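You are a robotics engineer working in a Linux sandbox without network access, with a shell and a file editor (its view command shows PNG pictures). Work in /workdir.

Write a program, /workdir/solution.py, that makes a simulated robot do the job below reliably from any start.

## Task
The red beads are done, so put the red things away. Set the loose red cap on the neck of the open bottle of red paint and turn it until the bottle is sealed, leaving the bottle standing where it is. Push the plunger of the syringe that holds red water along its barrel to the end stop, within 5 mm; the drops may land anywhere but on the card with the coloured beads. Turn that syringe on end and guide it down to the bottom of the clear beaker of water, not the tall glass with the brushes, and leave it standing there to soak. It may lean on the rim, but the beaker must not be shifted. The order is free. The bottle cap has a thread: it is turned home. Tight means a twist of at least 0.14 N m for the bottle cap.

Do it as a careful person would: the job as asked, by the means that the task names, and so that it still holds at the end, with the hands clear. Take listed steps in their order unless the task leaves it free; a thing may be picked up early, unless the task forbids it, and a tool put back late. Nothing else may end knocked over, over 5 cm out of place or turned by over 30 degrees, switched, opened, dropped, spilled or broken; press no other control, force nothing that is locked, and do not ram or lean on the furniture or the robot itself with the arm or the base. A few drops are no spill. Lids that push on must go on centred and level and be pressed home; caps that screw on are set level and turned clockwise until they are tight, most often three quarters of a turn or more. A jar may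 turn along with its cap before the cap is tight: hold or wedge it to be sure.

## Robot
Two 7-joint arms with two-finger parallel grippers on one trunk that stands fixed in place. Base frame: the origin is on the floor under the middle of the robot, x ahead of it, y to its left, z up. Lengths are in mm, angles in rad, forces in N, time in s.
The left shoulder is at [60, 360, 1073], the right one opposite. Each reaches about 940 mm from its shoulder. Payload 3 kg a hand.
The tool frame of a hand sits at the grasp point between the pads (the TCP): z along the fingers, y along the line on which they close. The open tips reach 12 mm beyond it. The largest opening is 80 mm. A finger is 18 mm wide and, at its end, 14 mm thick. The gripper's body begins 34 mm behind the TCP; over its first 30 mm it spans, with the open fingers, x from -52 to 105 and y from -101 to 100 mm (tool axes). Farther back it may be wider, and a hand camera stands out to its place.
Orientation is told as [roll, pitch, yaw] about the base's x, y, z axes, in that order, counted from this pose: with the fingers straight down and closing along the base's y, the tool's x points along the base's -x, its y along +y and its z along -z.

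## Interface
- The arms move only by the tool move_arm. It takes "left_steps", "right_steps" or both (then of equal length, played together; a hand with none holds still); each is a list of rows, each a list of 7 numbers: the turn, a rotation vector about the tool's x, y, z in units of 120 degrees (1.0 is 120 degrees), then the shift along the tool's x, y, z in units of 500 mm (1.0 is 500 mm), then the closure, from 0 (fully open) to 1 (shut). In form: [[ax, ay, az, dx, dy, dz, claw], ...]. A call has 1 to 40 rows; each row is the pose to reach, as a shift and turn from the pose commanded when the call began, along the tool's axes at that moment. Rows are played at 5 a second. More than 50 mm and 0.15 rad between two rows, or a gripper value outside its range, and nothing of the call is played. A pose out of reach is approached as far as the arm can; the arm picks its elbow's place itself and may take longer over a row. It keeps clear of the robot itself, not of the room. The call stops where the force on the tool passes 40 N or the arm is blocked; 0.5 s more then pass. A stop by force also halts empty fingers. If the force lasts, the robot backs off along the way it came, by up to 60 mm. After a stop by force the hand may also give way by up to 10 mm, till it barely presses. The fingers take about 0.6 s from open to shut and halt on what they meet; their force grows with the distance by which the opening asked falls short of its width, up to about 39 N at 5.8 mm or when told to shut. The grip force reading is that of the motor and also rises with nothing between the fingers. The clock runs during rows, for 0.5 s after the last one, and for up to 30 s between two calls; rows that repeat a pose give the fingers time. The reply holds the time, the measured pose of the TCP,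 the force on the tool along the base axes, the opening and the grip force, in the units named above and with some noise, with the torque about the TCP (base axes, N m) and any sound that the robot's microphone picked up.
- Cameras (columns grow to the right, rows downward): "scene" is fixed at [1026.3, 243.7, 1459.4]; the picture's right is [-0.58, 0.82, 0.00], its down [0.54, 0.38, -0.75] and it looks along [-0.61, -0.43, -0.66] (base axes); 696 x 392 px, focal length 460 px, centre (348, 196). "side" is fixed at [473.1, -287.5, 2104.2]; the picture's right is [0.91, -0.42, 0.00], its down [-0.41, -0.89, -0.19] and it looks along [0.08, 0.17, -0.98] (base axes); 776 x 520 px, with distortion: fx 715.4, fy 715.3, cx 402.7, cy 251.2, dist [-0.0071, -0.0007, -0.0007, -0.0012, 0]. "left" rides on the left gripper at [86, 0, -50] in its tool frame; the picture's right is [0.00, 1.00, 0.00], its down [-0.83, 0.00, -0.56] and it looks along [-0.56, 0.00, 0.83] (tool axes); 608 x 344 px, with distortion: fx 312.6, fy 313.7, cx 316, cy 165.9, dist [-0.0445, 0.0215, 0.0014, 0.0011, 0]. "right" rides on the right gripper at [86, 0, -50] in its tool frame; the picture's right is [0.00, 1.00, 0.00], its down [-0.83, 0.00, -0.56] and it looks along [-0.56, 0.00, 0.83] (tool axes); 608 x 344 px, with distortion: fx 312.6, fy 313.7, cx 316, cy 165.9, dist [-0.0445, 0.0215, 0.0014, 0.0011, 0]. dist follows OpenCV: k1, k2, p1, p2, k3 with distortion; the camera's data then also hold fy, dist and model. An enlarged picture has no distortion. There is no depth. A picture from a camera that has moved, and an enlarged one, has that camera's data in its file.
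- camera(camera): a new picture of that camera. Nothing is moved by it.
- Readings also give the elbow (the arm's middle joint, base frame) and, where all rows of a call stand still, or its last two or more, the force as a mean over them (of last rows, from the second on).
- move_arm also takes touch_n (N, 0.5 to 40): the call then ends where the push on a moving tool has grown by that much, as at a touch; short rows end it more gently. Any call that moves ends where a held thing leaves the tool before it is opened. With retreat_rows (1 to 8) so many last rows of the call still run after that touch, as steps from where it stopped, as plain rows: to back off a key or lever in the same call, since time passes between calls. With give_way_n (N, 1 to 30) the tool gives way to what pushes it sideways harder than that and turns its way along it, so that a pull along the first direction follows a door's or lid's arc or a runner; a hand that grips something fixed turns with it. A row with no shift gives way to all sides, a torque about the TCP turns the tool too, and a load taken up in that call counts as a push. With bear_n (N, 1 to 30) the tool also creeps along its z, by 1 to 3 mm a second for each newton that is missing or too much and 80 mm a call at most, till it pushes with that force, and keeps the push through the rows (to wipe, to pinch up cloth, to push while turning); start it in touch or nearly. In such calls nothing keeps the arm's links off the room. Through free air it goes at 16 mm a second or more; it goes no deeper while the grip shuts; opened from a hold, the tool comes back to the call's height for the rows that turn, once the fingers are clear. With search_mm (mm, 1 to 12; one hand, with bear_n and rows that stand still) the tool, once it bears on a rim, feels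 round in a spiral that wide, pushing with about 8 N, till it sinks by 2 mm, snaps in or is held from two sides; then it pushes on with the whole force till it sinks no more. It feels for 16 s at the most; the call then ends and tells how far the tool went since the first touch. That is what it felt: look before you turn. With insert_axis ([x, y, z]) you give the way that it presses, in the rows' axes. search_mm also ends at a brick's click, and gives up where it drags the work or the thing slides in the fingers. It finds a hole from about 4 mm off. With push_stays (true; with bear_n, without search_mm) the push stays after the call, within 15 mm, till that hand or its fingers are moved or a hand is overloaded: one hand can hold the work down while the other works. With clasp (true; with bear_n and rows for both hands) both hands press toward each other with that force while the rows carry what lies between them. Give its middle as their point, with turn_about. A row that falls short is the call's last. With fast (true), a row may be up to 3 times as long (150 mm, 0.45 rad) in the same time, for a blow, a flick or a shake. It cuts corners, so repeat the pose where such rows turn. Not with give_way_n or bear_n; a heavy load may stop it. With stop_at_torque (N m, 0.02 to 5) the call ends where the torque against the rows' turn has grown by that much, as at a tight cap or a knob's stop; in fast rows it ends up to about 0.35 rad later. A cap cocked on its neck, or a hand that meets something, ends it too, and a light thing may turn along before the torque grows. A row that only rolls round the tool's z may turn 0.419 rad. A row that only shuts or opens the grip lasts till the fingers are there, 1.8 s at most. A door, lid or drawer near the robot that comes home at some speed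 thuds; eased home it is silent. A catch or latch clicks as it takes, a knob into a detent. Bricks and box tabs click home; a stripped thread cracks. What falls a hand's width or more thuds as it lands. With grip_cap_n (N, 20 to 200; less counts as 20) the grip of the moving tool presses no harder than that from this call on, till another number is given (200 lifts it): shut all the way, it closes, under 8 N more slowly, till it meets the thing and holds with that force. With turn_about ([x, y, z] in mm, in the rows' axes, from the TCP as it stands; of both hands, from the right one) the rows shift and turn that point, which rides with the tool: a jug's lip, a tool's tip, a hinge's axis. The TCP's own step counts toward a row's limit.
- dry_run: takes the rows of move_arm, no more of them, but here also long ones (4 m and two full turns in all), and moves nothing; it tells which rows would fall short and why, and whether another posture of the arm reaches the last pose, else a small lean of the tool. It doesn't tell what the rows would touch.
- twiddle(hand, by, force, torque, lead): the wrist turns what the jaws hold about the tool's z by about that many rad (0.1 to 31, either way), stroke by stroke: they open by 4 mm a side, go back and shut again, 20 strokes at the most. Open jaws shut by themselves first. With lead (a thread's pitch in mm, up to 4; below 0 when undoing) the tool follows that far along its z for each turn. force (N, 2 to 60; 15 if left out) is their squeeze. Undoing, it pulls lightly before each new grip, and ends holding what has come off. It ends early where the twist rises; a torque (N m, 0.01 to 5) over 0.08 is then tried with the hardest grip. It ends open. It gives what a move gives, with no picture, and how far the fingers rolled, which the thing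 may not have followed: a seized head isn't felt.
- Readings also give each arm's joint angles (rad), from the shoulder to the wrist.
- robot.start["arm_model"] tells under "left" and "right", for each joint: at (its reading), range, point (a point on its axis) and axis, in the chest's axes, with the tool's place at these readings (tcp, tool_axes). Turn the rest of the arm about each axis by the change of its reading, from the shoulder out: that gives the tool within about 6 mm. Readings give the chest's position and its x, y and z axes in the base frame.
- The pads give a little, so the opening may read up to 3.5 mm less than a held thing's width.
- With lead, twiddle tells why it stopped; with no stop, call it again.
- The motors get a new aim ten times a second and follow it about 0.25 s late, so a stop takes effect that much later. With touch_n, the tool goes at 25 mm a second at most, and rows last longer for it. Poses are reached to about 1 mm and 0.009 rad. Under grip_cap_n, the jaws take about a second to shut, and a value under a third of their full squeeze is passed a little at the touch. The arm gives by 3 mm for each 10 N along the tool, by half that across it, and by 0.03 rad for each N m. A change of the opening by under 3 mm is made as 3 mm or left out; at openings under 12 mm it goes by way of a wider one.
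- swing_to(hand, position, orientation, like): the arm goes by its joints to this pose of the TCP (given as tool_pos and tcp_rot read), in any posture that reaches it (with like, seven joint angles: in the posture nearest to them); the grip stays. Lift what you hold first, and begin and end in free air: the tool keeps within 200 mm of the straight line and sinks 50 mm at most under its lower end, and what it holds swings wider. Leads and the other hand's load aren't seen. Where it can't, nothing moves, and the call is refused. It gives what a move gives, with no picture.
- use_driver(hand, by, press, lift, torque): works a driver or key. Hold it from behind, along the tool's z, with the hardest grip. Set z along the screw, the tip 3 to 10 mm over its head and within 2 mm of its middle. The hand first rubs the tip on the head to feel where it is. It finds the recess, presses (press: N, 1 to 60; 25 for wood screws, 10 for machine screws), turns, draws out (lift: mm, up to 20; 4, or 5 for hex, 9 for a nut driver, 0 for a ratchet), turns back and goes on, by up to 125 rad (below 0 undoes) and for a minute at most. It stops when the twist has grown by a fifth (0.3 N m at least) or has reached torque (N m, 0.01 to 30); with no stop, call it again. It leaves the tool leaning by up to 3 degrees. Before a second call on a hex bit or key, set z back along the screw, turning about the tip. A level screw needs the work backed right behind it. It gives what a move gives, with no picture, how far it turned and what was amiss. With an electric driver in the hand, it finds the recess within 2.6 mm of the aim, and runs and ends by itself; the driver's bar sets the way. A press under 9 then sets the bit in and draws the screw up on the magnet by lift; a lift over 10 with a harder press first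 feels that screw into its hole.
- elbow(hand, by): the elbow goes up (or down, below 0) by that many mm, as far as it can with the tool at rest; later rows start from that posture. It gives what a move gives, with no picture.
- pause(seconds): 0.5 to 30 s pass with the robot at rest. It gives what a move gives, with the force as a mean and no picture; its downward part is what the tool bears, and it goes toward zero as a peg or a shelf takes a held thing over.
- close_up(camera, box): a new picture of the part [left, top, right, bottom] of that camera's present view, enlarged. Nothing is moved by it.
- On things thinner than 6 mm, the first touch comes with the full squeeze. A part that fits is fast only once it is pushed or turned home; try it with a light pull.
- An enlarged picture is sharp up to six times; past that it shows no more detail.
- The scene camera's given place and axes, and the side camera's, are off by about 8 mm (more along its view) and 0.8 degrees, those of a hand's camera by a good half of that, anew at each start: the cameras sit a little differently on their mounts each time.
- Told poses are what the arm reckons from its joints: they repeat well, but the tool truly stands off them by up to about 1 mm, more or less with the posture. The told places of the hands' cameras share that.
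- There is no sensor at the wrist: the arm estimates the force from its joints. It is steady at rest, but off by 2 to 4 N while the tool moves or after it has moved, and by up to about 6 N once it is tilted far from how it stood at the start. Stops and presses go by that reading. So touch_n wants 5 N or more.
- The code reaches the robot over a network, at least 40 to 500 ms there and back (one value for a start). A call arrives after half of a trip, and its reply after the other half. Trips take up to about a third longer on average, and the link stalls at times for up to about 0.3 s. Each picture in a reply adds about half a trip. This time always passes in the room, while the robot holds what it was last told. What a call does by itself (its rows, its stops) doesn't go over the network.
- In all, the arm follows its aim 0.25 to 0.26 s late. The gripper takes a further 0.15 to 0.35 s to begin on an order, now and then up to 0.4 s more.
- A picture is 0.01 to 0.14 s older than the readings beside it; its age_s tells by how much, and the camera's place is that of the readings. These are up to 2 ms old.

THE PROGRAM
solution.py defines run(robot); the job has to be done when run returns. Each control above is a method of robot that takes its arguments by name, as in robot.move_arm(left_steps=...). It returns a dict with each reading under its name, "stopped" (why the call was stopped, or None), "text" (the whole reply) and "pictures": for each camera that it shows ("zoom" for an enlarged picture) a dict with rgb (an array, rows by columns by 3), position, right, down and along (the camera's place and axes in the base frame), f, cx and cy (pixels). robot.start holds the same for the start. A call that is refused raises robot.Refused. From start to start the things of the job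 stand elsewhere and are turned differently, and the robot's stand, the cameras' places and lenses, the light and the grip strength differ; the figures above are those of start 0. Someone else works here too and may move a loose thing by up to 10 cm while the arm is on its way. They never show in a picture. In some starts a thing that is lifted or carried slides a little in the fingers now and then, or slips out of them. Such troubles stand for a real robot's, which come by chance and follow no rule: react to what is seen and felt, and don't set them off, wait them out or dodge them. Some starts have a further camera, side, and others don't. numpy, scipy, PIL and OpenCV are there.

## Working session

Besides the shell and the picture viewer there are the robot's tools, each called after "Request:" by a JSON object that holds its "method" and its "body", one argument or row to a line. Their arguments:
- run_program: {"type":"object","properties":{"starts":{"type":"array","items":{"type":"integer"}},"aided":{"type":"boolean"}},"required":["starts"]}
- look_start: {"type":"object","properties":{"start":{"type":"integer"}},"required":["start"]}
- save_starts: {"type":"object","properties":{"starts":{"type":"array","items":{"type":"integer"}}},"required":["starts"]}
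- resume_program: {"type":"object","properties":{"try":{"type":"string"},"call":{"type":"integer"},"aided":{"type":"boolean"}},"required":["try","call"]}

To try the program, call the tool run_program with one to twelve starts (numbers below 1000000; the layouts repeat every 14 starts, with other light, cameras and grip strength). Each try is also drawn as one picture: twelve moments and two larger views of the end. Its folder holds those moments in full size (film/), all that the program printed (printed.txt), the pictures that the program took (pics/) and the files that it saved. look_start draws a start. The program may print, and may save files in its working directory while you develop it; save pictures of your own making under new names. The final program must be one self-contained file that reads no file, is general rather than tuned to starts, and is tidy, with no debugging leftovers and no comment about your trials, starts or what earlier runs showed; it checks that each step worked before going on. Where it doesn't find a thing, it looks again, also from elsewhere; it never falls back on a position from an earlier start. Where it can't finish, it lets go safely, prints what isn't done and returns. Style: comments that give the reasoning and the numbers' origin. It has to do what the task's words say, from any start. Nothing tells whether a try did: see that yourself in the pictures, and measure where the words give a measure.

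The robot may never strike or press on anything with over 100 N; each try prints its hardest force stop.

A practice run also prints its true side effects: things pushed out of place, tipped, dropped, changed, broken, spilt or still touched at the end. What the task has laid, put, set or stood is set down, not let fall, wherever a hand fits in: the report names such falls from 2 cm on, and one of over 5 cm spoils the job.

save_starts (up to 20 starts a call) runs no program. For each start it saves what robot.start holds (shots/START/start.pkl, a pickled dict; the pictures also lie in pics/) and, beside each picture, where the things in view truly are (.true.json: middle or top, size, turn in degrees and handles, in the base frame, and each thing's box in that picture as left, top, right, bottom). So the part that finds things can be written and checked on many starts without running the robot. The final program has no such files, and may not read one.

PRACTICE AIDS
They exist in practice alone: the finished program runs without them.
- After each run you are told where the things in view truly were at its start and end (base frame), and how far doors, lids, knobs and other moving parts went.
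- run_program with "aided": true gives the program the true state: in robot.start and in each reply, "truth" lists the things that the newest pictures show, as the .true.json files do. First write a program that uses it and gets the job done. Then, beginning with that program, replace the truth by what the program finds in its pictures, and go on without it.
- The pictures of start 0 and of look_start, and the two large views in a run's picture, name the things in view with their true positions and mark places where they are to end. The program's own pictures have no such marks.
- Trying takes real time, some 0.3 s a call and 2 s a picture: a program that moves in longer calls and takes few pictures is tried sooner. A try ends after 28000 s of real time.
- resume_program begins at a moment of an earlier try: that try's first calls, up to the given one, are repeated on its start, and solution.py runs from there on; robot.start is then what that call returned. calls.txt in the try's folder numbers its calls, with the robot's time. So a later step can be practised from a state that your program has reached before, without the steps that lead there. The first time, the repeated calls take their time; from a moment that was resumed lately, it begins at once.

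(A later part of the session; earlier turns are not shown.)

```bash
cd /workdir && wc -l src/* dev/* && cat src/a_view.py src/d_hand.py
```

```text
  174 src/a_view.py
  146 src/b_find.py
   93 src/c_calib.py
  185 src/d_hand.py
  478 src/e_job.py
   62 dev/base0.py
   29 dev/cal.pkl
   27 dev/e1.py
   21 dev/e2.py
   21 dev/e3.py
   23 dev/e4.py
   33 dev/e5.py
   35 dev/e6.py
   22 dev/e7.py
   50 dev/t_cal.py
   16 dev/t_cap1.py
   17 dev/t_cap2.py
   21 dev/t_det.py
   32 dev/t_det2.py
   13 dev/t_det3.py
   15 dev/t_feat.py
   21 dev/t_free.py
   24 dev/t_label.py
   29 dev/t_prof.py
   11 dev/t_side_view.py
   46 dev/wrap.py
   17 dev/x_side.py
   26 dev/x_torque.py
 1687 total
"""Put the red things away: cap the paint bottle, empty the syringe, stand it in the beaker.

Everything is found with the two hand cameras, which first calibrate themselves on the
texture of the table's felt. Each thing is looked at again just before it is touched,
and each step is checked by a picture, the grip width or the force before the next one.
Lengths are in mm, angles in rad, forces in N; places are in the robot's base frame.
"""
import math
from functools import cached_property, partial
from itertools import combinations, product
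from typing import NamedTuple

import cv2
import numpy as np
from scipy.optimize import least_squares
from scipy.spatial.transform import Rotation

UP = np.array([0.0, 0.0, 1.0])
DOWN = np.diag([-1.0, 1.0, -1.0])       # the tool's axes at yaw 0, fingers straight down

# The hand as boxes in tool axes: body, the box on its back, camera, wrist.
HAND_BOXES = [[[-33, -102, -130], [33, 102, -34]], [[-53, -20, -130], [0, 20, -34]],
              [[0, -26, -110], [106, 26, -46]], [[-60, -60, -300], [60, 60, -100]]]
TIP = 12.0                              # the fingertips beyond the TCP

# Sizes of the things, measured in calibrated pictures.
CAP_RADIUS, CAP_HEIGHT = 14.0, 16.0
BOTTLE_RADIUS, BOTTLE_HEIGHT = 21.0, 110.0
BEAKER_RADIUS, BEAKER_HEIGHT, BEAKER_FLOOR = 35.0, 95.0, 4.0
# Stations along the syringe, counted from the needle's tip, and its axis' height as it lies.
HUB, BARREL_FRONT, FLANGE, THUMB_REST = 32.5, 45.5, 111.0, 123.5
PLUNGER_TRAVEL = 53.0
AXIS_HEIGHT = 5.5
SEATED = 116.7
PRESS = 33


# ------------------------------------------------------------------ geometry and pictures

def vec(*numbers):
    return np.array(numbers, float)


def heading(angle):
    return vec(math.cos(angle), math.sin(angle), 0)


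def compass(direction):
    return math.atan2(direction[1], direction[0])


def turn(rotation_vector):
    return Rotation.from_rotvec(rotation_vector).as_matrix()


def apart(a, b):
    """Distance of two places as seen from above."""
    return math.hypot(a[0] - b[0], a[1] - b[1])


def arc(radius, z, half_angle, count, middle=0.0):
    a = middle + np.linspace(-half_angle, half_angle, count)
    return np.stack([radius * np.cos(a), radius * np.sin(a), np.full(count, z)], 1)


def level_grid(centre, half, step):
    """Level lattice of places round a centre; `half` is one half-width or (x, y)."""
    half_x, half_y = np.broadcast_to(half, 2)
    x, y = np.meshgrid(np.arange(-half_x, half_x + step / 2, step),
                       np.arange(-half_y, half_y + step / 2, step), indexing="ij")
    return centre + np.stack([x, y, np.zeros_like(x)], -1)


def sample(image, pixels):
    """Values of a float image at sub-pixel places (..., 2); NaN outside it."""
    flat = np.nan_to_num(pixels.reshape(-1, 2), nan=-9.0).astype(np.float32)
    rows = len(flat) // 1024 + 1            # cv2.remap takes no side over 32767
    values = cv2.remap(image, np.resize(flat, (rows, 1024, 2)), None, cv2.INTER_LINEAR,
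                       borderValue=(np.nan,) * 4)
    return values.reshape(rows * 1024, -1)[:len(flat)].reshape(pixels.shape[:-1] + image.shape[2:])


def mean_seen(values, share=0.7):
    """Mean over the last axis; NaN where less than that share of it was in the picture."""
    seen = np.isfinite(values)
    mean = np.where(seen, values, 0).sum(-1) / np.maximum(seen.sum(-1), 1)
    return np.where(seen.mean(-1) >= share, mean, np.nan)


def ramp(values, low, high):
    return np.clip((values - low) / (high - low), 0, 1)


class View:
    """A hand camera's picture. `mount` corrects the told place: shift and turn, camera axes."""

    FINGER_LINE = 0.26      # the fingertips begin this far (tangent) below the optical axis

    def __init__(self, picture, mount, in_hand=False):
        self.rgb = np.asarray(picture["rgb"], np.float32)
        self.lowest = math.inf if in_hand else self.FINGER_LINE
        self.focal = vec(picture["f"], picture.get("fy", picture["f"]))
        self.centre = vec(picture["cx"], picture["cy"])
        self.dist = np.asarray(picture.get("dist", np.zeros(5)), float)
        told = np.column_stack([picture["right"], picture["down"], picture["along"]])
        self.told = np.asarray(picture["position"], float), Rotation.from_matrix(told).as_matrix()
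        self.remount(mount)

    def remount(self, mount):
        self.position = self.told[0] + self.told[1] @ mount[:3]
        self.axes = self.told[1] @ turn(mount[3:])

    def project(self, points):
        """Pixels of points; NaN where the fingers may hide them, unless the view is `in_hand`."""
        p = (points - self.position) @ self.axes
        depth = np.where(p[..., 2] > 1, p[..., 2], np.nan)
        x, y = p[..., 0] / depth, p[..., 1] / depth
        r2 = x * x + y * y
        # Far outside the picture the lens polynomial would fold back into it.
        r2 = np.where((r2 < 3) & (y < self.lowest), r2, np.nan)
        k1, k2, p1, p2, k3 = self.dist
        gain = 1 + r2 * (k1 + r2 * (k2 + r2 * k3))
        bent = np.stack([x * gain + 2 * p1 * x * y + p2 * (r2 + 2 * x * x),
                         y * gain + p1 * (r2 + 2 * y * y) + 2 * p2 * x * y], -1)
        return bent * self.focal + self.centre

    def at(self, image, points):
        return sample(image, self.project(points))

    def rays(self, pixels):
        """Directions of pixels in the camera's own axes."""
        bent = ((np.asarray(pixels, float) - self.centre) / self.focal).reshape(-1, 1, 2)
        flat = cv2.undistortPoints(bent, np.eye(3), self.dist).reshape(-1, 2)
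        return np.column_stack([flat, np.ones(len(flat))])

    def on_level(self, rays, z):
        d = rays @ self.axes.T
        return self.position + d * ((z - self.position[2]) / d[:, 2])[:, None]

    def around(self, places, pattern, axis=UP):
        """A round thing's pattern (towards the camera, sideways, along its axis) at each place."""
        side = np.cross(axis, self.position - places)
        side /= np.linalg.norm(side, axis=-1, keepdims=True) + 1e-9
        frame = np.stack([np.cross(side, axis), side, np.broadcast_to(axis, side.shape)], -2)
        return places[..., None, :] + pattern @ frame

    # Colours are taken as ratios, so that they hardly change with the light.
    @cached_property
    def red(self):
        """Red plastic 0.5 to 0.7; the felt under 0.3, its shadows up to 0.45."""
        return (self.rgb[..., 0] - self.rgb[..., 1:].max(-1)) / (self.rgb[..., 0] + 20)

    @cached_property
    def pink(self):
        """The felt about 0.13 in warm and in cold light; white things and the floor near 0."""
        return self.rgb @ np.float32([1, -2, 1]) / (self.rgb @ np.float32([1, 2, 1]) + 40)

    @cached_property
    def blue(self):
        """The blue hub about 0.5; white in bluish light up to 0.3; the other hubs 0."""
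        red, green, blue = np.moveaxis(self.rgb, -1, 0)
        return np.where(blue > green, blue - red, 0) / (blue + red + 70)

    @cached_property
    def light(self):
        return np.log(self.rgb.mean(-1) + 8)

    @cached_property
    def dark_line(self):
        """How much darker than both sides a thin line is, a pixel wider than the line."""
        depth = cv2.morphologyEx(self.light, cv2.MORPH_BLACKHAT, np.ones((9, 9), np.uint8))
        return cv2.GaussianBlur(cv2.dilate(depth, np.ones((2, 2), np.uint8)), (0, 0), 0.7)


# ------------------------------------------------------------------ the hands

class Trouble(Exception):
    """A step did not work; the text tells what was seen or felt."""


class Lost(Trouble):
    """A thing is nowhere to be seen."""


class Blocked(Trouble):
    """The robot stopped a move by itself."""


class Pose(NamedTuple):
    """The TCP's place; the hand points down, turned by `yaw`, then tipped by `tilt`."""
    place: np.ndarray
    yaw: float
    tilt: np.ndarray = np.zeros(3)

    @property
    def axes(self):
        return turn(self.tilt) @ turn(self.yaw * UP) @ DOWN

    def shifted(self, by):
        return self._replace(place=self.place + by)

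    def towards(self, goal, share):
        return Pose(*(a + (b - a) * share for a, b in zip(self, goal)))

    def at_height(self, z):
        return self._replace(place=vec(*self.place[:2], z))


class Hand:
    """One arm with its gripper and camera."""

    def __init__(self, robot, side):
        self.robot, self.side = robot, side
        self.sign = 1 if side == "left" else -1
        self.shoulder = vec(60, 360 * self.sign, 1073)
        self.mount = np.zeros(6)
        self.claw = 0.0
        self.holds = None       # "cap", "syringe" or, of the syringe, "flange"
        self.dropped = None
        self.partner = self
        self.read(robot.start, 0.0)

    def read(self, reply, near_yaw):
        """Take over a reply's readings. The yaw is counted on through whole turns."""
        axes = Rotation.from_euler("xyz", reply[self.side + "_tcp_rot"]).as_matrix() @ DOWN
        tilt = Rotation.align_vectors([axes[:, 2]], [-UP])[0].as_rotvec()
        level = turn(-tilt) @ axes @ DOWN
        yaw = near_yaw + math.remainder(math.atan2(level[1, 0], level[0, 0]) - near_yaw, math.tau)
        self.pose = Pose(vec(*reply[self.side + "_tool_pos"]), yaw, tilt)
        self.force = vec(*reply[self.side + "_force"])
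        self.torque = vec(*reply[self.side + "_wrist_torque"])
        self.width = reply[self.side + "_grip_width"]

    def bearing(self, place):
        return math.atan2(place[1] - self.shoulder[1], place[0] - self.shoulder[0])

    def yaws(self, place):
        """Range of the yaw at a place: the last joint's range, less 0.15 at each end."""
        low, high = sorted((-3.5 * self.sign, 1.93 * self.sign))
        return self.bearing(place) + low, self.bearing(place) + high

    def wrist_yaw(self, place, direction):
        """The yaw within that range which faces a direction; None if there is none."""
        low, high = self.yaws(place)
        yaw = low + (direction - low) % math.tau
        return yaw if yaw <= high else None

    def spare_reach(self, pose):
        """The wrist's centre is 207 behind and 88 beside the TCP and reaches 719."""
        along = pose.axes[:, 2]
        out = pose.place - 207 * along - self.shoulder
        aside = out - (out @ along) * along
        return 719 - np.linalg.norm(out - 88 * aside / np.linalg.norm(aside))

    def within_reach(self, pose):
        """A waypoint, drawn in towards the shoulder if the arm would be at full stretch."""
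        while self.spare_reach(pose) < 4:
            pose = pose.shifted(-2 * heading(self.bearing(pose.place)))
        return pose

    def play(self, poses, **options):
        """Play poses as rows; True if a touch that was asked for ended them.

        The rows count from the measured pose, so that any load on the tool is kept.
        """
        start, rows = self.pose, []
        for pose in poses:
            swing = Rotation.from_matrix(start.axes.T @ pose.axes).as_rotvec()
            shift = start.axes.T @ (pose.place - start.place)
            rows.append([*map(float, swing / (math.tau / 3)), *map(float, shift / 500), self.claw])
        try:
            reply = self.robot.move_arm(**{self.side + "_steps": rows}, **options)
        except self.robot.Refused as refusal:
            raise Trouble(f"a move of the {self.side} hand was refused ({refusal})") from None
        self.partner.read(reply, self.partner.pose.yaw)
        self.read(reply, (start.yaw + poses[-1].yaw) / 2)
        for hand in (self, self.partner):
            if hand.holds and hand.width < 4:
                hand.dropped, hand.holds = hand.holds, None
                raise Trouble(f"the {hand.dropped} slipped out of the {hand.side} hand")
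        asked = "touch_n" in options and "as was asked" in reply["text"] or "search_mm" in options
        if reply["stopped"] and not asked:
            raise Blocked(reply["stopped"])
        return bool(reply["stopped"])

    def go(self, goal, step=45, **options):
        """Move in a straight line, in rows of `step` mm and 0.14 rad at the most."""
        start = self.pose
        swing = abs(goal.yaw - start.yaw) + np.linalg.norm(goal.tilt - start.tilt)
        count = math.ceil(max(np.linalg.norm(goal.place - start.place) / step, swing / 0.14, 1))
        poses = [start.towards(goal, k / count) for k in range(1, count + 1)]
        # A row's turn counts from the call's start and has to stay under half a turn.
        leg = 20 if swing > 2.8 else 40
        return any(self.play(poses[k:k + leg], **options) for k in range(0, count, leg))

    def descend(self, goal):
        """Across first, then straight down."""
        self.go(goal.at_height(self.pose.place[2]))
        self.go(goal, step=30)

    def settle(self, goal, within=0.6):
        """Go to a pose and take out the millimetre by which a longer move misses it."""
        self.go(goal, step=25)
        for _ in range(4):
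            if np.linalg.norm(self.pose.place - goal.place) < within:
                break
            # Only half the way: the joints' play makes a whole correction overshoot.
            self.go(self.pose.towards(goal, 0.5))
        if np.linalg.norm(self.pose.place - goal.place) > 2.5 or abs(self.pose.yaw - goal.yaw) > 0.1:
            raise Trouble(f"the {self.side} arm does not reach {goal.place.round()}")

    def touch(self, way, newtons=5):
        """Move slowly along `way`; True if the tool met something."""
        return self.go(self.pose.shifted(way), step=2, touch_n=newtons)

    def open(self, width):
        self.holds, self.claw = None, 1 - width / 80
        self.play([self.pose])

    def shut(self):
        self.claw = 1.0
        self.play([self.pose])

    def grasp(self, name, width):
        self.shut()
        if abs(self.width - width) > 2.2:
            found = self.width
            self.open(min(found + 15, 80))
            raise Trouble(f"the {self.side} hand closed to {found:.1f} mm, not on the {name}")
        self.holds = name

    def look(self, in_hand=False):
        return View(self.robot.camera(camera=self.side)["pictures"][self.side], self.mount, in_hand)


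def leaning(place, yaw, lean):
    """A pose tipped about the closing line; with `lean` above 0 the camera's side goes down."""
    return Pose(place, yaw, -lean * heading(yaw + math.pi / 2))


def tips_below(lean):
    """Height of the TCP over a table that the fingertips, 18 mm wide, just press on."""
    return TIP * math.cos(lean) + 9 * abs(math.sin(lean)) + 1


def hand_clearance(pose, opening, columns):
    """Least distance of the hand from upright columns (foot, radius, height)."""
    fingers = [[-10, -opening / 2 - 22, -34], [10, opening / 2 + 22, TIP]]
    boxes = np.array(HAND_BOXES + [fingers], float)
    least = math.inf
    for foot, radius, height in columns:
        shell = np.vstack([arc(radius, z, math.pi, 37) for z in np.linspace(0, height, 12)])
        points = ((foot + shell - pose.place) @ pose.axes)[:, None]
        outside = np.maximum(boxes[:, 0] - points, points - boxes[:, 1])
        distance = np.linalg.norm(outside.clip(0), axis=-1) + outside.max(-1).clip(max=0)
        least = min(least, distance.min())
    return least
```

```bash
cd /workdir && cat src/e_job.py
```

```text
# ------------------------------------------------------------------ the job

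class Grip(NamedTuple):
    """A way to pick a thing off the table, told in the thing's own frame."""
    back: float         # how far behind the syringe's hub the fingers close
    yaw: float          # the hand's yaw against the thing's heading
    lean: float         # the hand's lean as it picks the thing up
    release: float      # and as it puts it down; the difference tips the thing over
    fit: bool           # whether the thing can be worked with in this grip


class Job:
    # Where the things can be: what the arms reach of the table, and 10 cm more.
    AREA_MIDDLE, AREA_HALF = (700, 0), (270, 600)
    # Poses (x, y from the hand's lane, z, yaw, tilt) that cover this area. The turned and
    # the tilted ones let the calibration tell the mount's errors apart.
    SURVEY = ((480, 0, 1100, 0, 0), (620, -60, 1050, 1.1, 0), (620, 0, 1060, 0, 0),
              (620, 60, 1050, -1.1, 0), (650, 0, 1020, 0, 0.4))
    SCORES = {"bottle": bottle_score, "beaker": beaker_score}
    LEAST_SCORE = {"cap": 0.6, "bottle": 0.72, "beaker": 0.66, "syringe": 0.6}
    COLUMNS = {"bottle": (BOTTLE_RADIUS, BOTTLE_HEIGHT + 7), "beaker": (BEAKER_RADIUS + 4, BEAKER_HEIGHT)}
    # The jaws' opening for a thing, and the width that they read on it (the pads give a little).
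    JAWS = {"cap": (46, 26.7), "syringe": (28, 9.1), "flange": (32, 11.8)}

    def __init__(self, robot):
        self.hands = [Hand(robot, side) for side in ("left", "right")]
        self.hands[0].partner, self.hands[1].partner = self.hands[::-1]
        self.table = 760.0      # an ordinary table; a first guess that need only be right to 3 cm
        self.calibrated = False
        self.overview = []
        self.places = {}        # the foot of each thing; of the syringe, the place under its hub
        self.points = {"cap": UP}   # the way that the cap's top and the needle point; None: unknown
        self.grip = None

    # ---- moving about

    def travel(self, hand, goal):
        """Go up, across above the bottle and the beaker, and down to the goal."""
        hanging = THUMB_REST if hand.holds == "flange" else 25
        height = self.table + BOTTLE_HEIGHT + 25 + hanging
        if hand.pose.place[2] < height - 5:
            hand.go(hand.within_reach(hand.pose.at_height(height)), step=35)
        hand.go(hand.within_reach(goal.at_height(max(height, goal.place[2]))))
        if goal.place[2] < height:
            hand.go(goal, step=35)

    def park(self, hand):
        self.travel(hand, Pose(vec(450, 420 * hand.sign, 1130), 0.0))

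    def foot(self, name):
        return vec(*self.places[name], self.table)

    def columns(self):
        return [(self.foot(name), *size) for name, size in self.COLUMNS.items() if name in self.places]

    def set_table(self, z, hands):
        """Take `z` as the table's height. Seen from above, an error of that height is the
        same as one of the camera's along the tool, so the mounts go with it."""
        for hand in hands:
            hand.mount = hand.mount + (self.table - z) * vec(0, -0.56, 0.83, 0, 0, 0)
        self.table = z

    # ---- looking

    def survey(self, shift=0):
        """Look the whole table over with both hands; the first time, calibrate as well."""
        self.overview = []
        for hand in self.hands:
            views = []
            for x, y, z, yaw, tilt in self.SURVEY:
                self.travel(hand, Pose(vec(x + shift, y + 240 * hand.sign, z), yaw, vec(0, tilt, 0)))
                views.append(hand.look())
            self.park(hand)
            self.overview += views
            if not self.calibrated:
                result = calibrate(views, self.table)
                if result is None:
                    raise Trouble(f"the {hand.side} camera's views of the felt do not agree")
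                hand.mount, level = result
                self.set_table(level, self.hands[:self.hands.index(hand)])
        self.calibrated = True
        # Many views together make a weaker match trustworthy, and a close look follows anyway.
        self.note(self.overview, ("bottle", "beaker", "cap", "syringe"), 0.38)

    def note(self, views, names, least=None):
        """Bring the places of those things up to date that the views show; tell which."""
        seen, area = [], (vec(*self.AREA_MIDDLE, self.table), self.AREA_HALF)
        for name in sorted(names):
            if name == "syringe":
                place, needle, score = find_syringe(views, self.table)
            elif name == "cap":
                place, score = find_cap(views, *area, self.points["cap"])
                # The paint is as red as the cap.
                if "bottle" in self.places and all(behind_bottle(v, place, self.foot("bottle")) for v in views):
                    continue
            else:
                place, _ = best_place(views, self.SCORES[name], *area, 2.5)
                place, score = best_place(views, self.SCORES[name], place, 3, 0.5)
            if score >= (least or self.LEAST_SCORE[name]):
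                seen.append(name)
                self.places[name] = place[:2]
                if name == "syringe":
                    self.points[name] = needle
            elif name in ("cap", "syringe") or len(names) == 1:
                print("missed", name, round(score, 2))
        return seen

    def middle(self, name):
        return self.foot(name) - 45 * self.points[name] if name == "syringe" else self.foot(name)

    def inspect_cap(self, hand):
        """Look at a fallen cap from four sides to learn how it lies."""
        foot, views = self.foot("cap"), []
        for swing in (-1.2, -0.4, 0.4, 1.2):
            self.travel(hand, Pose(foot + 160 * UP, hand.bearing(foot) + swing))
            views.append(hand.look())
        foot, self.points["cap"] = cap_lie(views, foot)
        self.places["cap"] = foot[:2]
        print("lie", self.points["cap"].round(2))

    def find(self, hand, name):
        """See a thing, and what stands round it, from high up; from other sides if need be."""
        for shift in (None, 0, -50):
            if shift is not None:
                self.survey(shift)
            for swing in (0, 0.9, -0.9) if name in self.places else ():
                yaw = hand.bearing(self.middle(name)) + swing
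                self.travel(hand, Pose(self.middle(name) - 80 * heading(yaw) + 270 * UP, yaw))
                if name in self.note([hand.look()], {name, *self.COLUMNS}):
                    return
        raise Lost(f"the {name} is not to be seen")

    def free_spot(self, near, hands, without):
        """A place on bare felt, away from the other things and easy to reach."""
        step = 4
        grid = level_grid(vec(*self.AREA_MIDDLE, self.table), self.AREA_HALF, step)
        felt = bare_felt(self.overview, grid).astype(np.uint8)
        room = step * cv2.distanceTransform(felt, cv2.DIST_L2, 5)

        def away(place):
            return np.linalg.norm((grid - place)[..., :2], axis=-1)

        for name, size in (("cap", 20), ("syringe", 80), ("bottle", 85), ("beaker", 100)):
            if name != without and name in self.places:
                room = np.minimum(room, away(self.middle(name)) - size)
        merit = np.minimum(room, 95) - 0.08 * away(near)
        for hand in hands:
            merit -= 3 * (away(hand.shoulder) - 740).clip(0)
        return grid[np.unravel_index(merit.argmax(), merit.shape)]

    # ---- picking up and putting down

    def grip_pose(self, hand, name, grip):
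        """The hand's pose for a grip; None where the wrist cannot turn that way."""
        points = self.points[name]
        height = cap_middle(points) if name == "cap" else AXIS_HEIGHT
        aim = self.foot(name) - grip.back * points + height * UP
        yaw = hand.wrist_yaw(aim, compass(points) + grip.yaw)
        if yaw is None:
            return None
        pose = leaning(aim, yaw, grip.lean)
        # The thing lies 8 mm beyond the TCP, or as much more as keeps the tips off the table.
        depth = max(8, (tips_below(grip.lean) + 0.6 - height) / math.cos(grip.lean))
        return pose.shifted(-depth * pose.axes[:, 2])

    def room_for(self, hand, name, pose):
        if pose is None or hand.spare_reach(pose) < 0:
            return -math.inf
        return hand_clearance(pose, self.JAWS[name][0], self.columns())

    def grips(self, name):
        if name == "syringe":
            # To work with: by the barrel's back half, with the camera over the needle.
            return [Grip(station - HUB, yaw, lean, lean, (yaw, lean) == (math.pi, 0) and 70 <= station)
                    for station in (86, 78, 70, 62, 54) for yaw in (math.pi, 0)
                    for lean in (0, 0.17, 0.3, -0.3, -0.55)]
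        top, all_round = self.points["cap"][2], np.arange(0, math.tau, 0.1)
        if top > 0:
            return [Grip(0, yaw, lean, lean, lean == 0) for yaw in all_round for lean in (0, 0.17, 0.3, 0.5)]
        # A fallen cap is tipped as far as the hand can lean at the table, and settles by itself:
        # from its side on to its rim, from upside down on to its side.
        return ([Grip(0, yaw, lean, -0.85, False) for yaw in (all_round if top else [math.pi])
                 for lean in (0.5, 0.3, 0)]
                + [Grip(0, yaw, lean, 0.6, False) for yaw in (all_round if top else [0])
                   for lean in (-0.7, -0.5, -0.3, 0)])

    def choose_grip(self, hand, name):
        """The grip to work with if the hand has room for it; else one to move the thing by."""
        def merit(grip):
            pose = self.grip_pose(hand, name, grip)
            room = self.room_for(hand, name, pose)
            if room < 4:
                return -math.inf
            return (min(room, 22) + 30 * (grip.fit and room > 8) + 40 * abs(grip.lean - grip.release)
                    + grip.back / 20 - 8 * abs(grip.lean) - abs(pose.yaw - hand.pose.yaw))

        grip = max(self.grips(name), key=merit)
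        if merit(grip) == -math.inf:
            raise Trouble(f"the {hand.side} hand has no room to grip the {name}")
        return grip

    def pick(self, hand, name):
        """Pick a thing up. False if it no longer lay where the grip was planned."""
        self.find(hand, name)
        if self.points[name] is None:
            self.inspect_cap(hand)
        self.grip = grip = self.choose_grip(hand, name)
        hand.open(self.JAWS[name][0])
        pose = planned = self.grip_pose(hand, name, grip)
        for rise in (145, 45) if grip.fit else (145,):
            above = Pose(pose.place + rise * UP, pose.yaw)
            if rise > BOTTLE_HEIGHT:
                # The camera looks back under the hand, so from high up the hand stands off a little.
                self.travel(hand, above.shifted(25 * above.axes[:, 0]))
            else:
                hand.descend(above)
            seen = self.note([hand.look()], {name, *self.COLUMNS})
            pose = self.grip_pose(hand, name, grip)
            if name not in seen or self.room_for(hand, name, pose) < 3 or apart(pose.place, planned.place) > 12:
                return False
        if not grip.fit:
            hand.descend(pose.shifted(35 * UP))
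        hand.settle(pose.shifted(12 * UP))
        # The fingertips feel for the table on both sides of the thing.
        met = hand.touch((self.table + tips_below(grip.lean) - 8 - hand.pose.place[2]) * UP)
        error = hand.pose.place[2] - tips_below(grip.lean) - self.table
        if not met or abs(error) > 5.5:
            raise Trouble(f"the fingers did not meet the table beside the {name}")
        if grip.lean == 0:
            self.set_table(self.table + error, self.hands)
        hand.settle(pose.shifted(error * UP))
        hand.grasp(name, self.JAWS[name][1])
        return True

    def put_down(self, hand):
        """Set what the hand holds on a free spot, lying as it is best picked again."""
        held = hand.holds
        name = "cap" if held == "cap" else "syringe"
        lean = -1.1 if held == "flange" else self.grip.release
        spot = self.free_spot(self.middle(name), [hand], name)
        # Best the hand leans in towards its shoulder, and a syringe lies across the table.
        best = hand.bearing(spot) + math.pi * (lean < 0)
        if held == "syringe":
            best = hand.sign * math.pi / 2 - self.grip.yaw

        def merit(yaw):
            room = self.room_for(hand, name, leaning(spot + 20 * UP, yaw, lean))
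            return min(room, 30) - 8 * abs(math.remainder(yaw - best, math.tau))

        yaw = max(np.linspace(*hand.yaws(spot), 60), key=merit)
        pose = leaning(spot + (65 if held == "flange" else 40) * UP, yaw, lean)
        self.travel(hand, pose)
        hand.touch(-45 * UP)
        self.places[name] = spot[:2]
        self.points[name] = heading(yaw) if name == "syringe" else UP if lean == self.grip.lean else None
        hand.open(self.JAWS[held][0])
        hand.go(hand.pose.shifted(40 * UP), step=20)

    def take(self, hand, name):
        """Get a thing into the grip to work with, first moving it into the open if need be."""
        for _ in range(8):
            if self.pick(hand, name):
                if self.grip.fit:
                    return
                self.put_down(hand)
        raise Trouble(f"the {name} could not be taken")

    # ---- the cap

    def close_bottle(self):
        for name in ("cap", "bottle"):
            self.require(name)
        hand = min(self.hands, key=lambda h: max(apart(h.shoulder, self.places[n]) for n in ("cap", "bottle")))
        self.take(hand, "cap")
        rest = self.seat_cap(hand)
        self.tighten(hand, rest)
        self.park(hand)

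    def require(self, name):
        for shift in (-50, 30):
            if name not in self.places:
                self.survey(shift)
        if name not in self.places:
            raise Lost(f"the {name} is not to be seen")

    def sight_neck(self, hand, yaw):
        """The bottle's place as seen from just above its neck, with the cap in the hand."""
        for _ in range(4):
            above = Pose(self.foot("bottle") + (BOTTLE_HEIGHT + CAP_HEIGHT + 18) * UP, yaw)
            if apart(hand.pose.place, above.place) < 20:
                hand.go(above)
            else:
                self.travel(hand, above)
            view = hand.look()
            if not self.note([view], ["bottle"], 0.6):
                self.find(hand, "bottle")
            elif apart(self.places["bottle"], hand.pose.place) < 8:
                neck, edge = best_place([view], collar_edge, self.foot("bottle"), 4, 0.1)
                if edge > 0.2:
                    return neck
        raise Trouble("the bottle's collar could not be made out")

    def seat_cap(self, hand):
        """Set the cap level on the neck, with the wrist wound back for the turn."""
        for _ in range(4):
            # Seen from two opposite sides, what is left of the camera's errors cancels.
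            yaw = hand.yaws(self.foot("bottle"))[1]
            first, second = self.sight_neck(hand, yaw - math.pi), self.sight_neck(hand, yaw)
            if apart(first, second) > 4:
                continue
            self.places["bottle"] = (first + second)[:2] / 2
            seated = Pose(self.foot("bottle") + SEATED * UP, yaw)
            hand.settle(seated.shifted(14 * UP), 0.3)
            rest = hand.force
            hand.touch(-18 * UP, 6)
            if hand.pose.place[2] > seated.place[2] + 2.5:
                hand.play([hand.pose] * 5, bear_n=8, search_mm=2.5)
            if abs(hand.pose.place[2] - seated.place[2]) < 2.5:
                return rest
            hand.go(seated.shifted(28 * UP), step=10)
        raise Trouble("the cap did not go over the neck")

    def press(self, hand, rest, newtons, roll=0.0):
        """A step towards pressing straight down with that force, turning by `roll`."""
        felt = hand.force - rest
        # The arm gives by 0.3 mm a newton along the tool and by half that across it.
        astray = hand.pose.place[:2] - self.places["bottle"]
        shift = vec(*(0.1 * felt[:2] - 0.15 * astray), np.clip(0.3 * (felt[2] - newtons), -3, 3))
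        hand.go(Pose(hand.pose.place + shift, hand.pose.yaw + roll))

    def release_cap(self, hand, rest, turn_back):
        """Take the load off, turn the bottle back to how it stood, and let go."""
        for _ in range(8):
            if (hand.force - rest)[2] > 3:
                self.press(hand, rest, 0)
        if turn_back:
            hand.go(hand.pose._replace(yaw=hand.pose.yaw + turn_back))
        hand.open(self.JAWS["cap"][0])

    def stroke(self, hand, rest, force):
        """Turn the cap as far as the wrist goes. Tells its turn on the thread, and if it is home."""
        start, label = hand.pose, label_strip(hand.look(), self.foot("bottle"))
        last_yaw = hand.yaws(start.place)[0]
        dragged, following = 0.0, 0
        try:
            for _ in range(70):
                if following == 3 or hand.pose.yaw < last_yaw + 0.2 or hand.pose.place[2] < self.table + SEATED - 7:
                    break
                yaw, pressed = hand.pose.yaw, (hand.force - rest)[2] > force - 4
                try:
                    self.press(hand, rest, force, -0.2 * pressed)
                except Blocked:
                    force = max(force - 1, 30)
                rolled = yaw - hand.pose.yaw
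                if rolled > 0.1:
                    before, label = label, label_strip(hand.look(), self.foot("bottle"))
                    turned = label_turn(before, label) or 0.0
                    dragged += turned * (turned > 0.05)
                    following = following + 1 if turned > 0.7 * rolled and (hand.force - rest)[2] > force - 4 else 0
            return start.yaw - hand.pose.yaw - dragged, following == 3
        finally:
            self.release_cap(hand, rest, dragged)

    def tighten(self, hand, rest):
        """Turn the cap home while pressing the bottle on the felt, till the bottle turns too."""
        threaded = 0.0
        for _ in range(4):
            turned, home = self.stroke(hand, rest, PRESS)
            threaded += turned
            if home:
                break
            self.regrip(hand, threaded)
        print("threaded", round(math.degrees(threaded)), home)
        hand.go(hand.within_reach(hand.pose.shifted(40 * UP)), step=15)
        hand.look()
        if not home or threaded < 2.5:
            raise Trouble("the cap did not come tight")

    def regrip(self, hand, threaded):
        """Wind the open hand back round the cap, which has sunk by 3 mm a turn."""
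        place = vec(*hand.pose.place[:2], self.table + SEATED - 3 * threaded / math.tau)
        hand.settle(Pose(place, hand.pose.yaw))
        hand.settle(Pose(place, hand.yaws(place)[1]))
        hand.grasp("cap", self.JAWS["cap"][1])

    # ---- the syringe

    def soak_syringe(self):
        for name in ("syringe", "beaker"):
            self.require(name)
        holder, taker = min((self.hands, self.hands[::-1]), key=lambda pair: max(
            apart(pair[0].shoulder, self.middle("syringe")), apart(pair[1].shoulder, self.places["beaker"])))
        self.take(holder, "syringe")
        self.empty_syringe(holder, taker)
        self.park(holder)
        self.stand_in_beaker(taker)
        self.park(taker)

    def empty_syringe(self, holder, taker):
        spot = self.free_spot(vec(620, 0, 0), self.hands, "syringe")
        side = holder.sign
        self.travel(holder, Pose(spot + 190 * UP, -side * math.pi / 2, vec(-side * math.pi / 4, 0, 0)))
        holder.look(in_hand=True)
        ahead, _, deep = holder.pose.axes.T
        hub = holder.pose.place + self.grip.back * ahead + 8 * deep

        def at(station):
            return Pose(hub + (HUB - station) * ahead, 0.0, vec(side * math.pi / 4, 0, 0))

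        taker.shut()
        self.travel(taker, at(THUMB_REST + PLUNGER_TRAVEL + TIP + 60))
        taker.settle(at(THUMB_REST + PLUNGER_TRAVEL + TIP + 6), 0.8)
        taker.look(in_hand=True)
        touched = taker.touch(at(THUMB_REST + TIP - 14).place - taker.pose.place, 10)
        print("push", touched, round((holder.pose.place - taker.pose.place) @ ahead + self.grip.back + HUB - TIP, 1))
        holder.look(in_hand=True)
        taker.go(at(THUMB_REST + TIP + 15))
        taker.open(self.JAWS["flange"][0])
        taker.go(at(117), step=8)
        taker.settle(at(117), 1.2)
        taker.grasp("flange", self.JAWS["flange"][1])
        holder.open(32)
        holder.go(holder.pose.shifted(30 * ahead - 70 * deep), step=25)

    def stand_in_beaker(self, hand):
        self.find(hand, "beaker")
        for _ in range(4):
            above = Pose(self.foot("beaker") + (117 + BEAKER_HEIGHT + 15) * UP, hand.pose.yaw)
            self.travel(hand, above)
            if not self.note([hand.look()], ["beaker"], 0.6):
                self.find(hand, "beaker")
            elif apart(self.places["beaker"], hand.pose.place) < 10:
                break
        bottom = Pose(self.foot("beaker") + (117 + BEAKER_FLOOR) * UP, hand.pose.yaw)
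        hand.go(bottom.shifted(15 * UP), step=15)
        touched = hand.touch(-25 * UP)
        print("bottom", touched, hand.pose.place[2] - bottom.place[2])
        hand.open(24)
        hand.open(70)
        hand.go(hand.pose.shifted(60 * UP), step=15)
        hand.look()

    # ---- after a trouble

    def clear_hands(self):
        """Set down what the hands hold and take them out of the way, an empty hand first."""
        for hand in sorted(self.hands, key=lambda h: h.holds is not None):
            if hand.dropped:
                self.places["cap" if hand.dropped == "cap" else "syringe"] = hand.pose.place[:2]
                if hand.dropped == "cap":
                    self.points["cap"] = None
                hand.dropped = None
            if hand.holds:
                self.put_down(hand)
            elif hand.pose.place[2] < 1050:
                hand.go(hand.within_reach(hand.pose.shifted(-40 * hand.pose.axes[:, 2])), step=20)
            self.park(hand)

    def attempt(self, step):
        """Do a step, beginning it anew after each trouble; True if it was done."""
        for _ in range(6):
            try:
                step()
                return True
            except Lost as trouble:
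                print(trouble)
                break
            except Trouble as trouble:
                print(trouble)
                self.clear_hands()
        return False


def run(robot):
    job = Job(robot)
    job.survey()
    for step in (job.close_bottle, job.soak_syringe):
        job.attempt(step)
```

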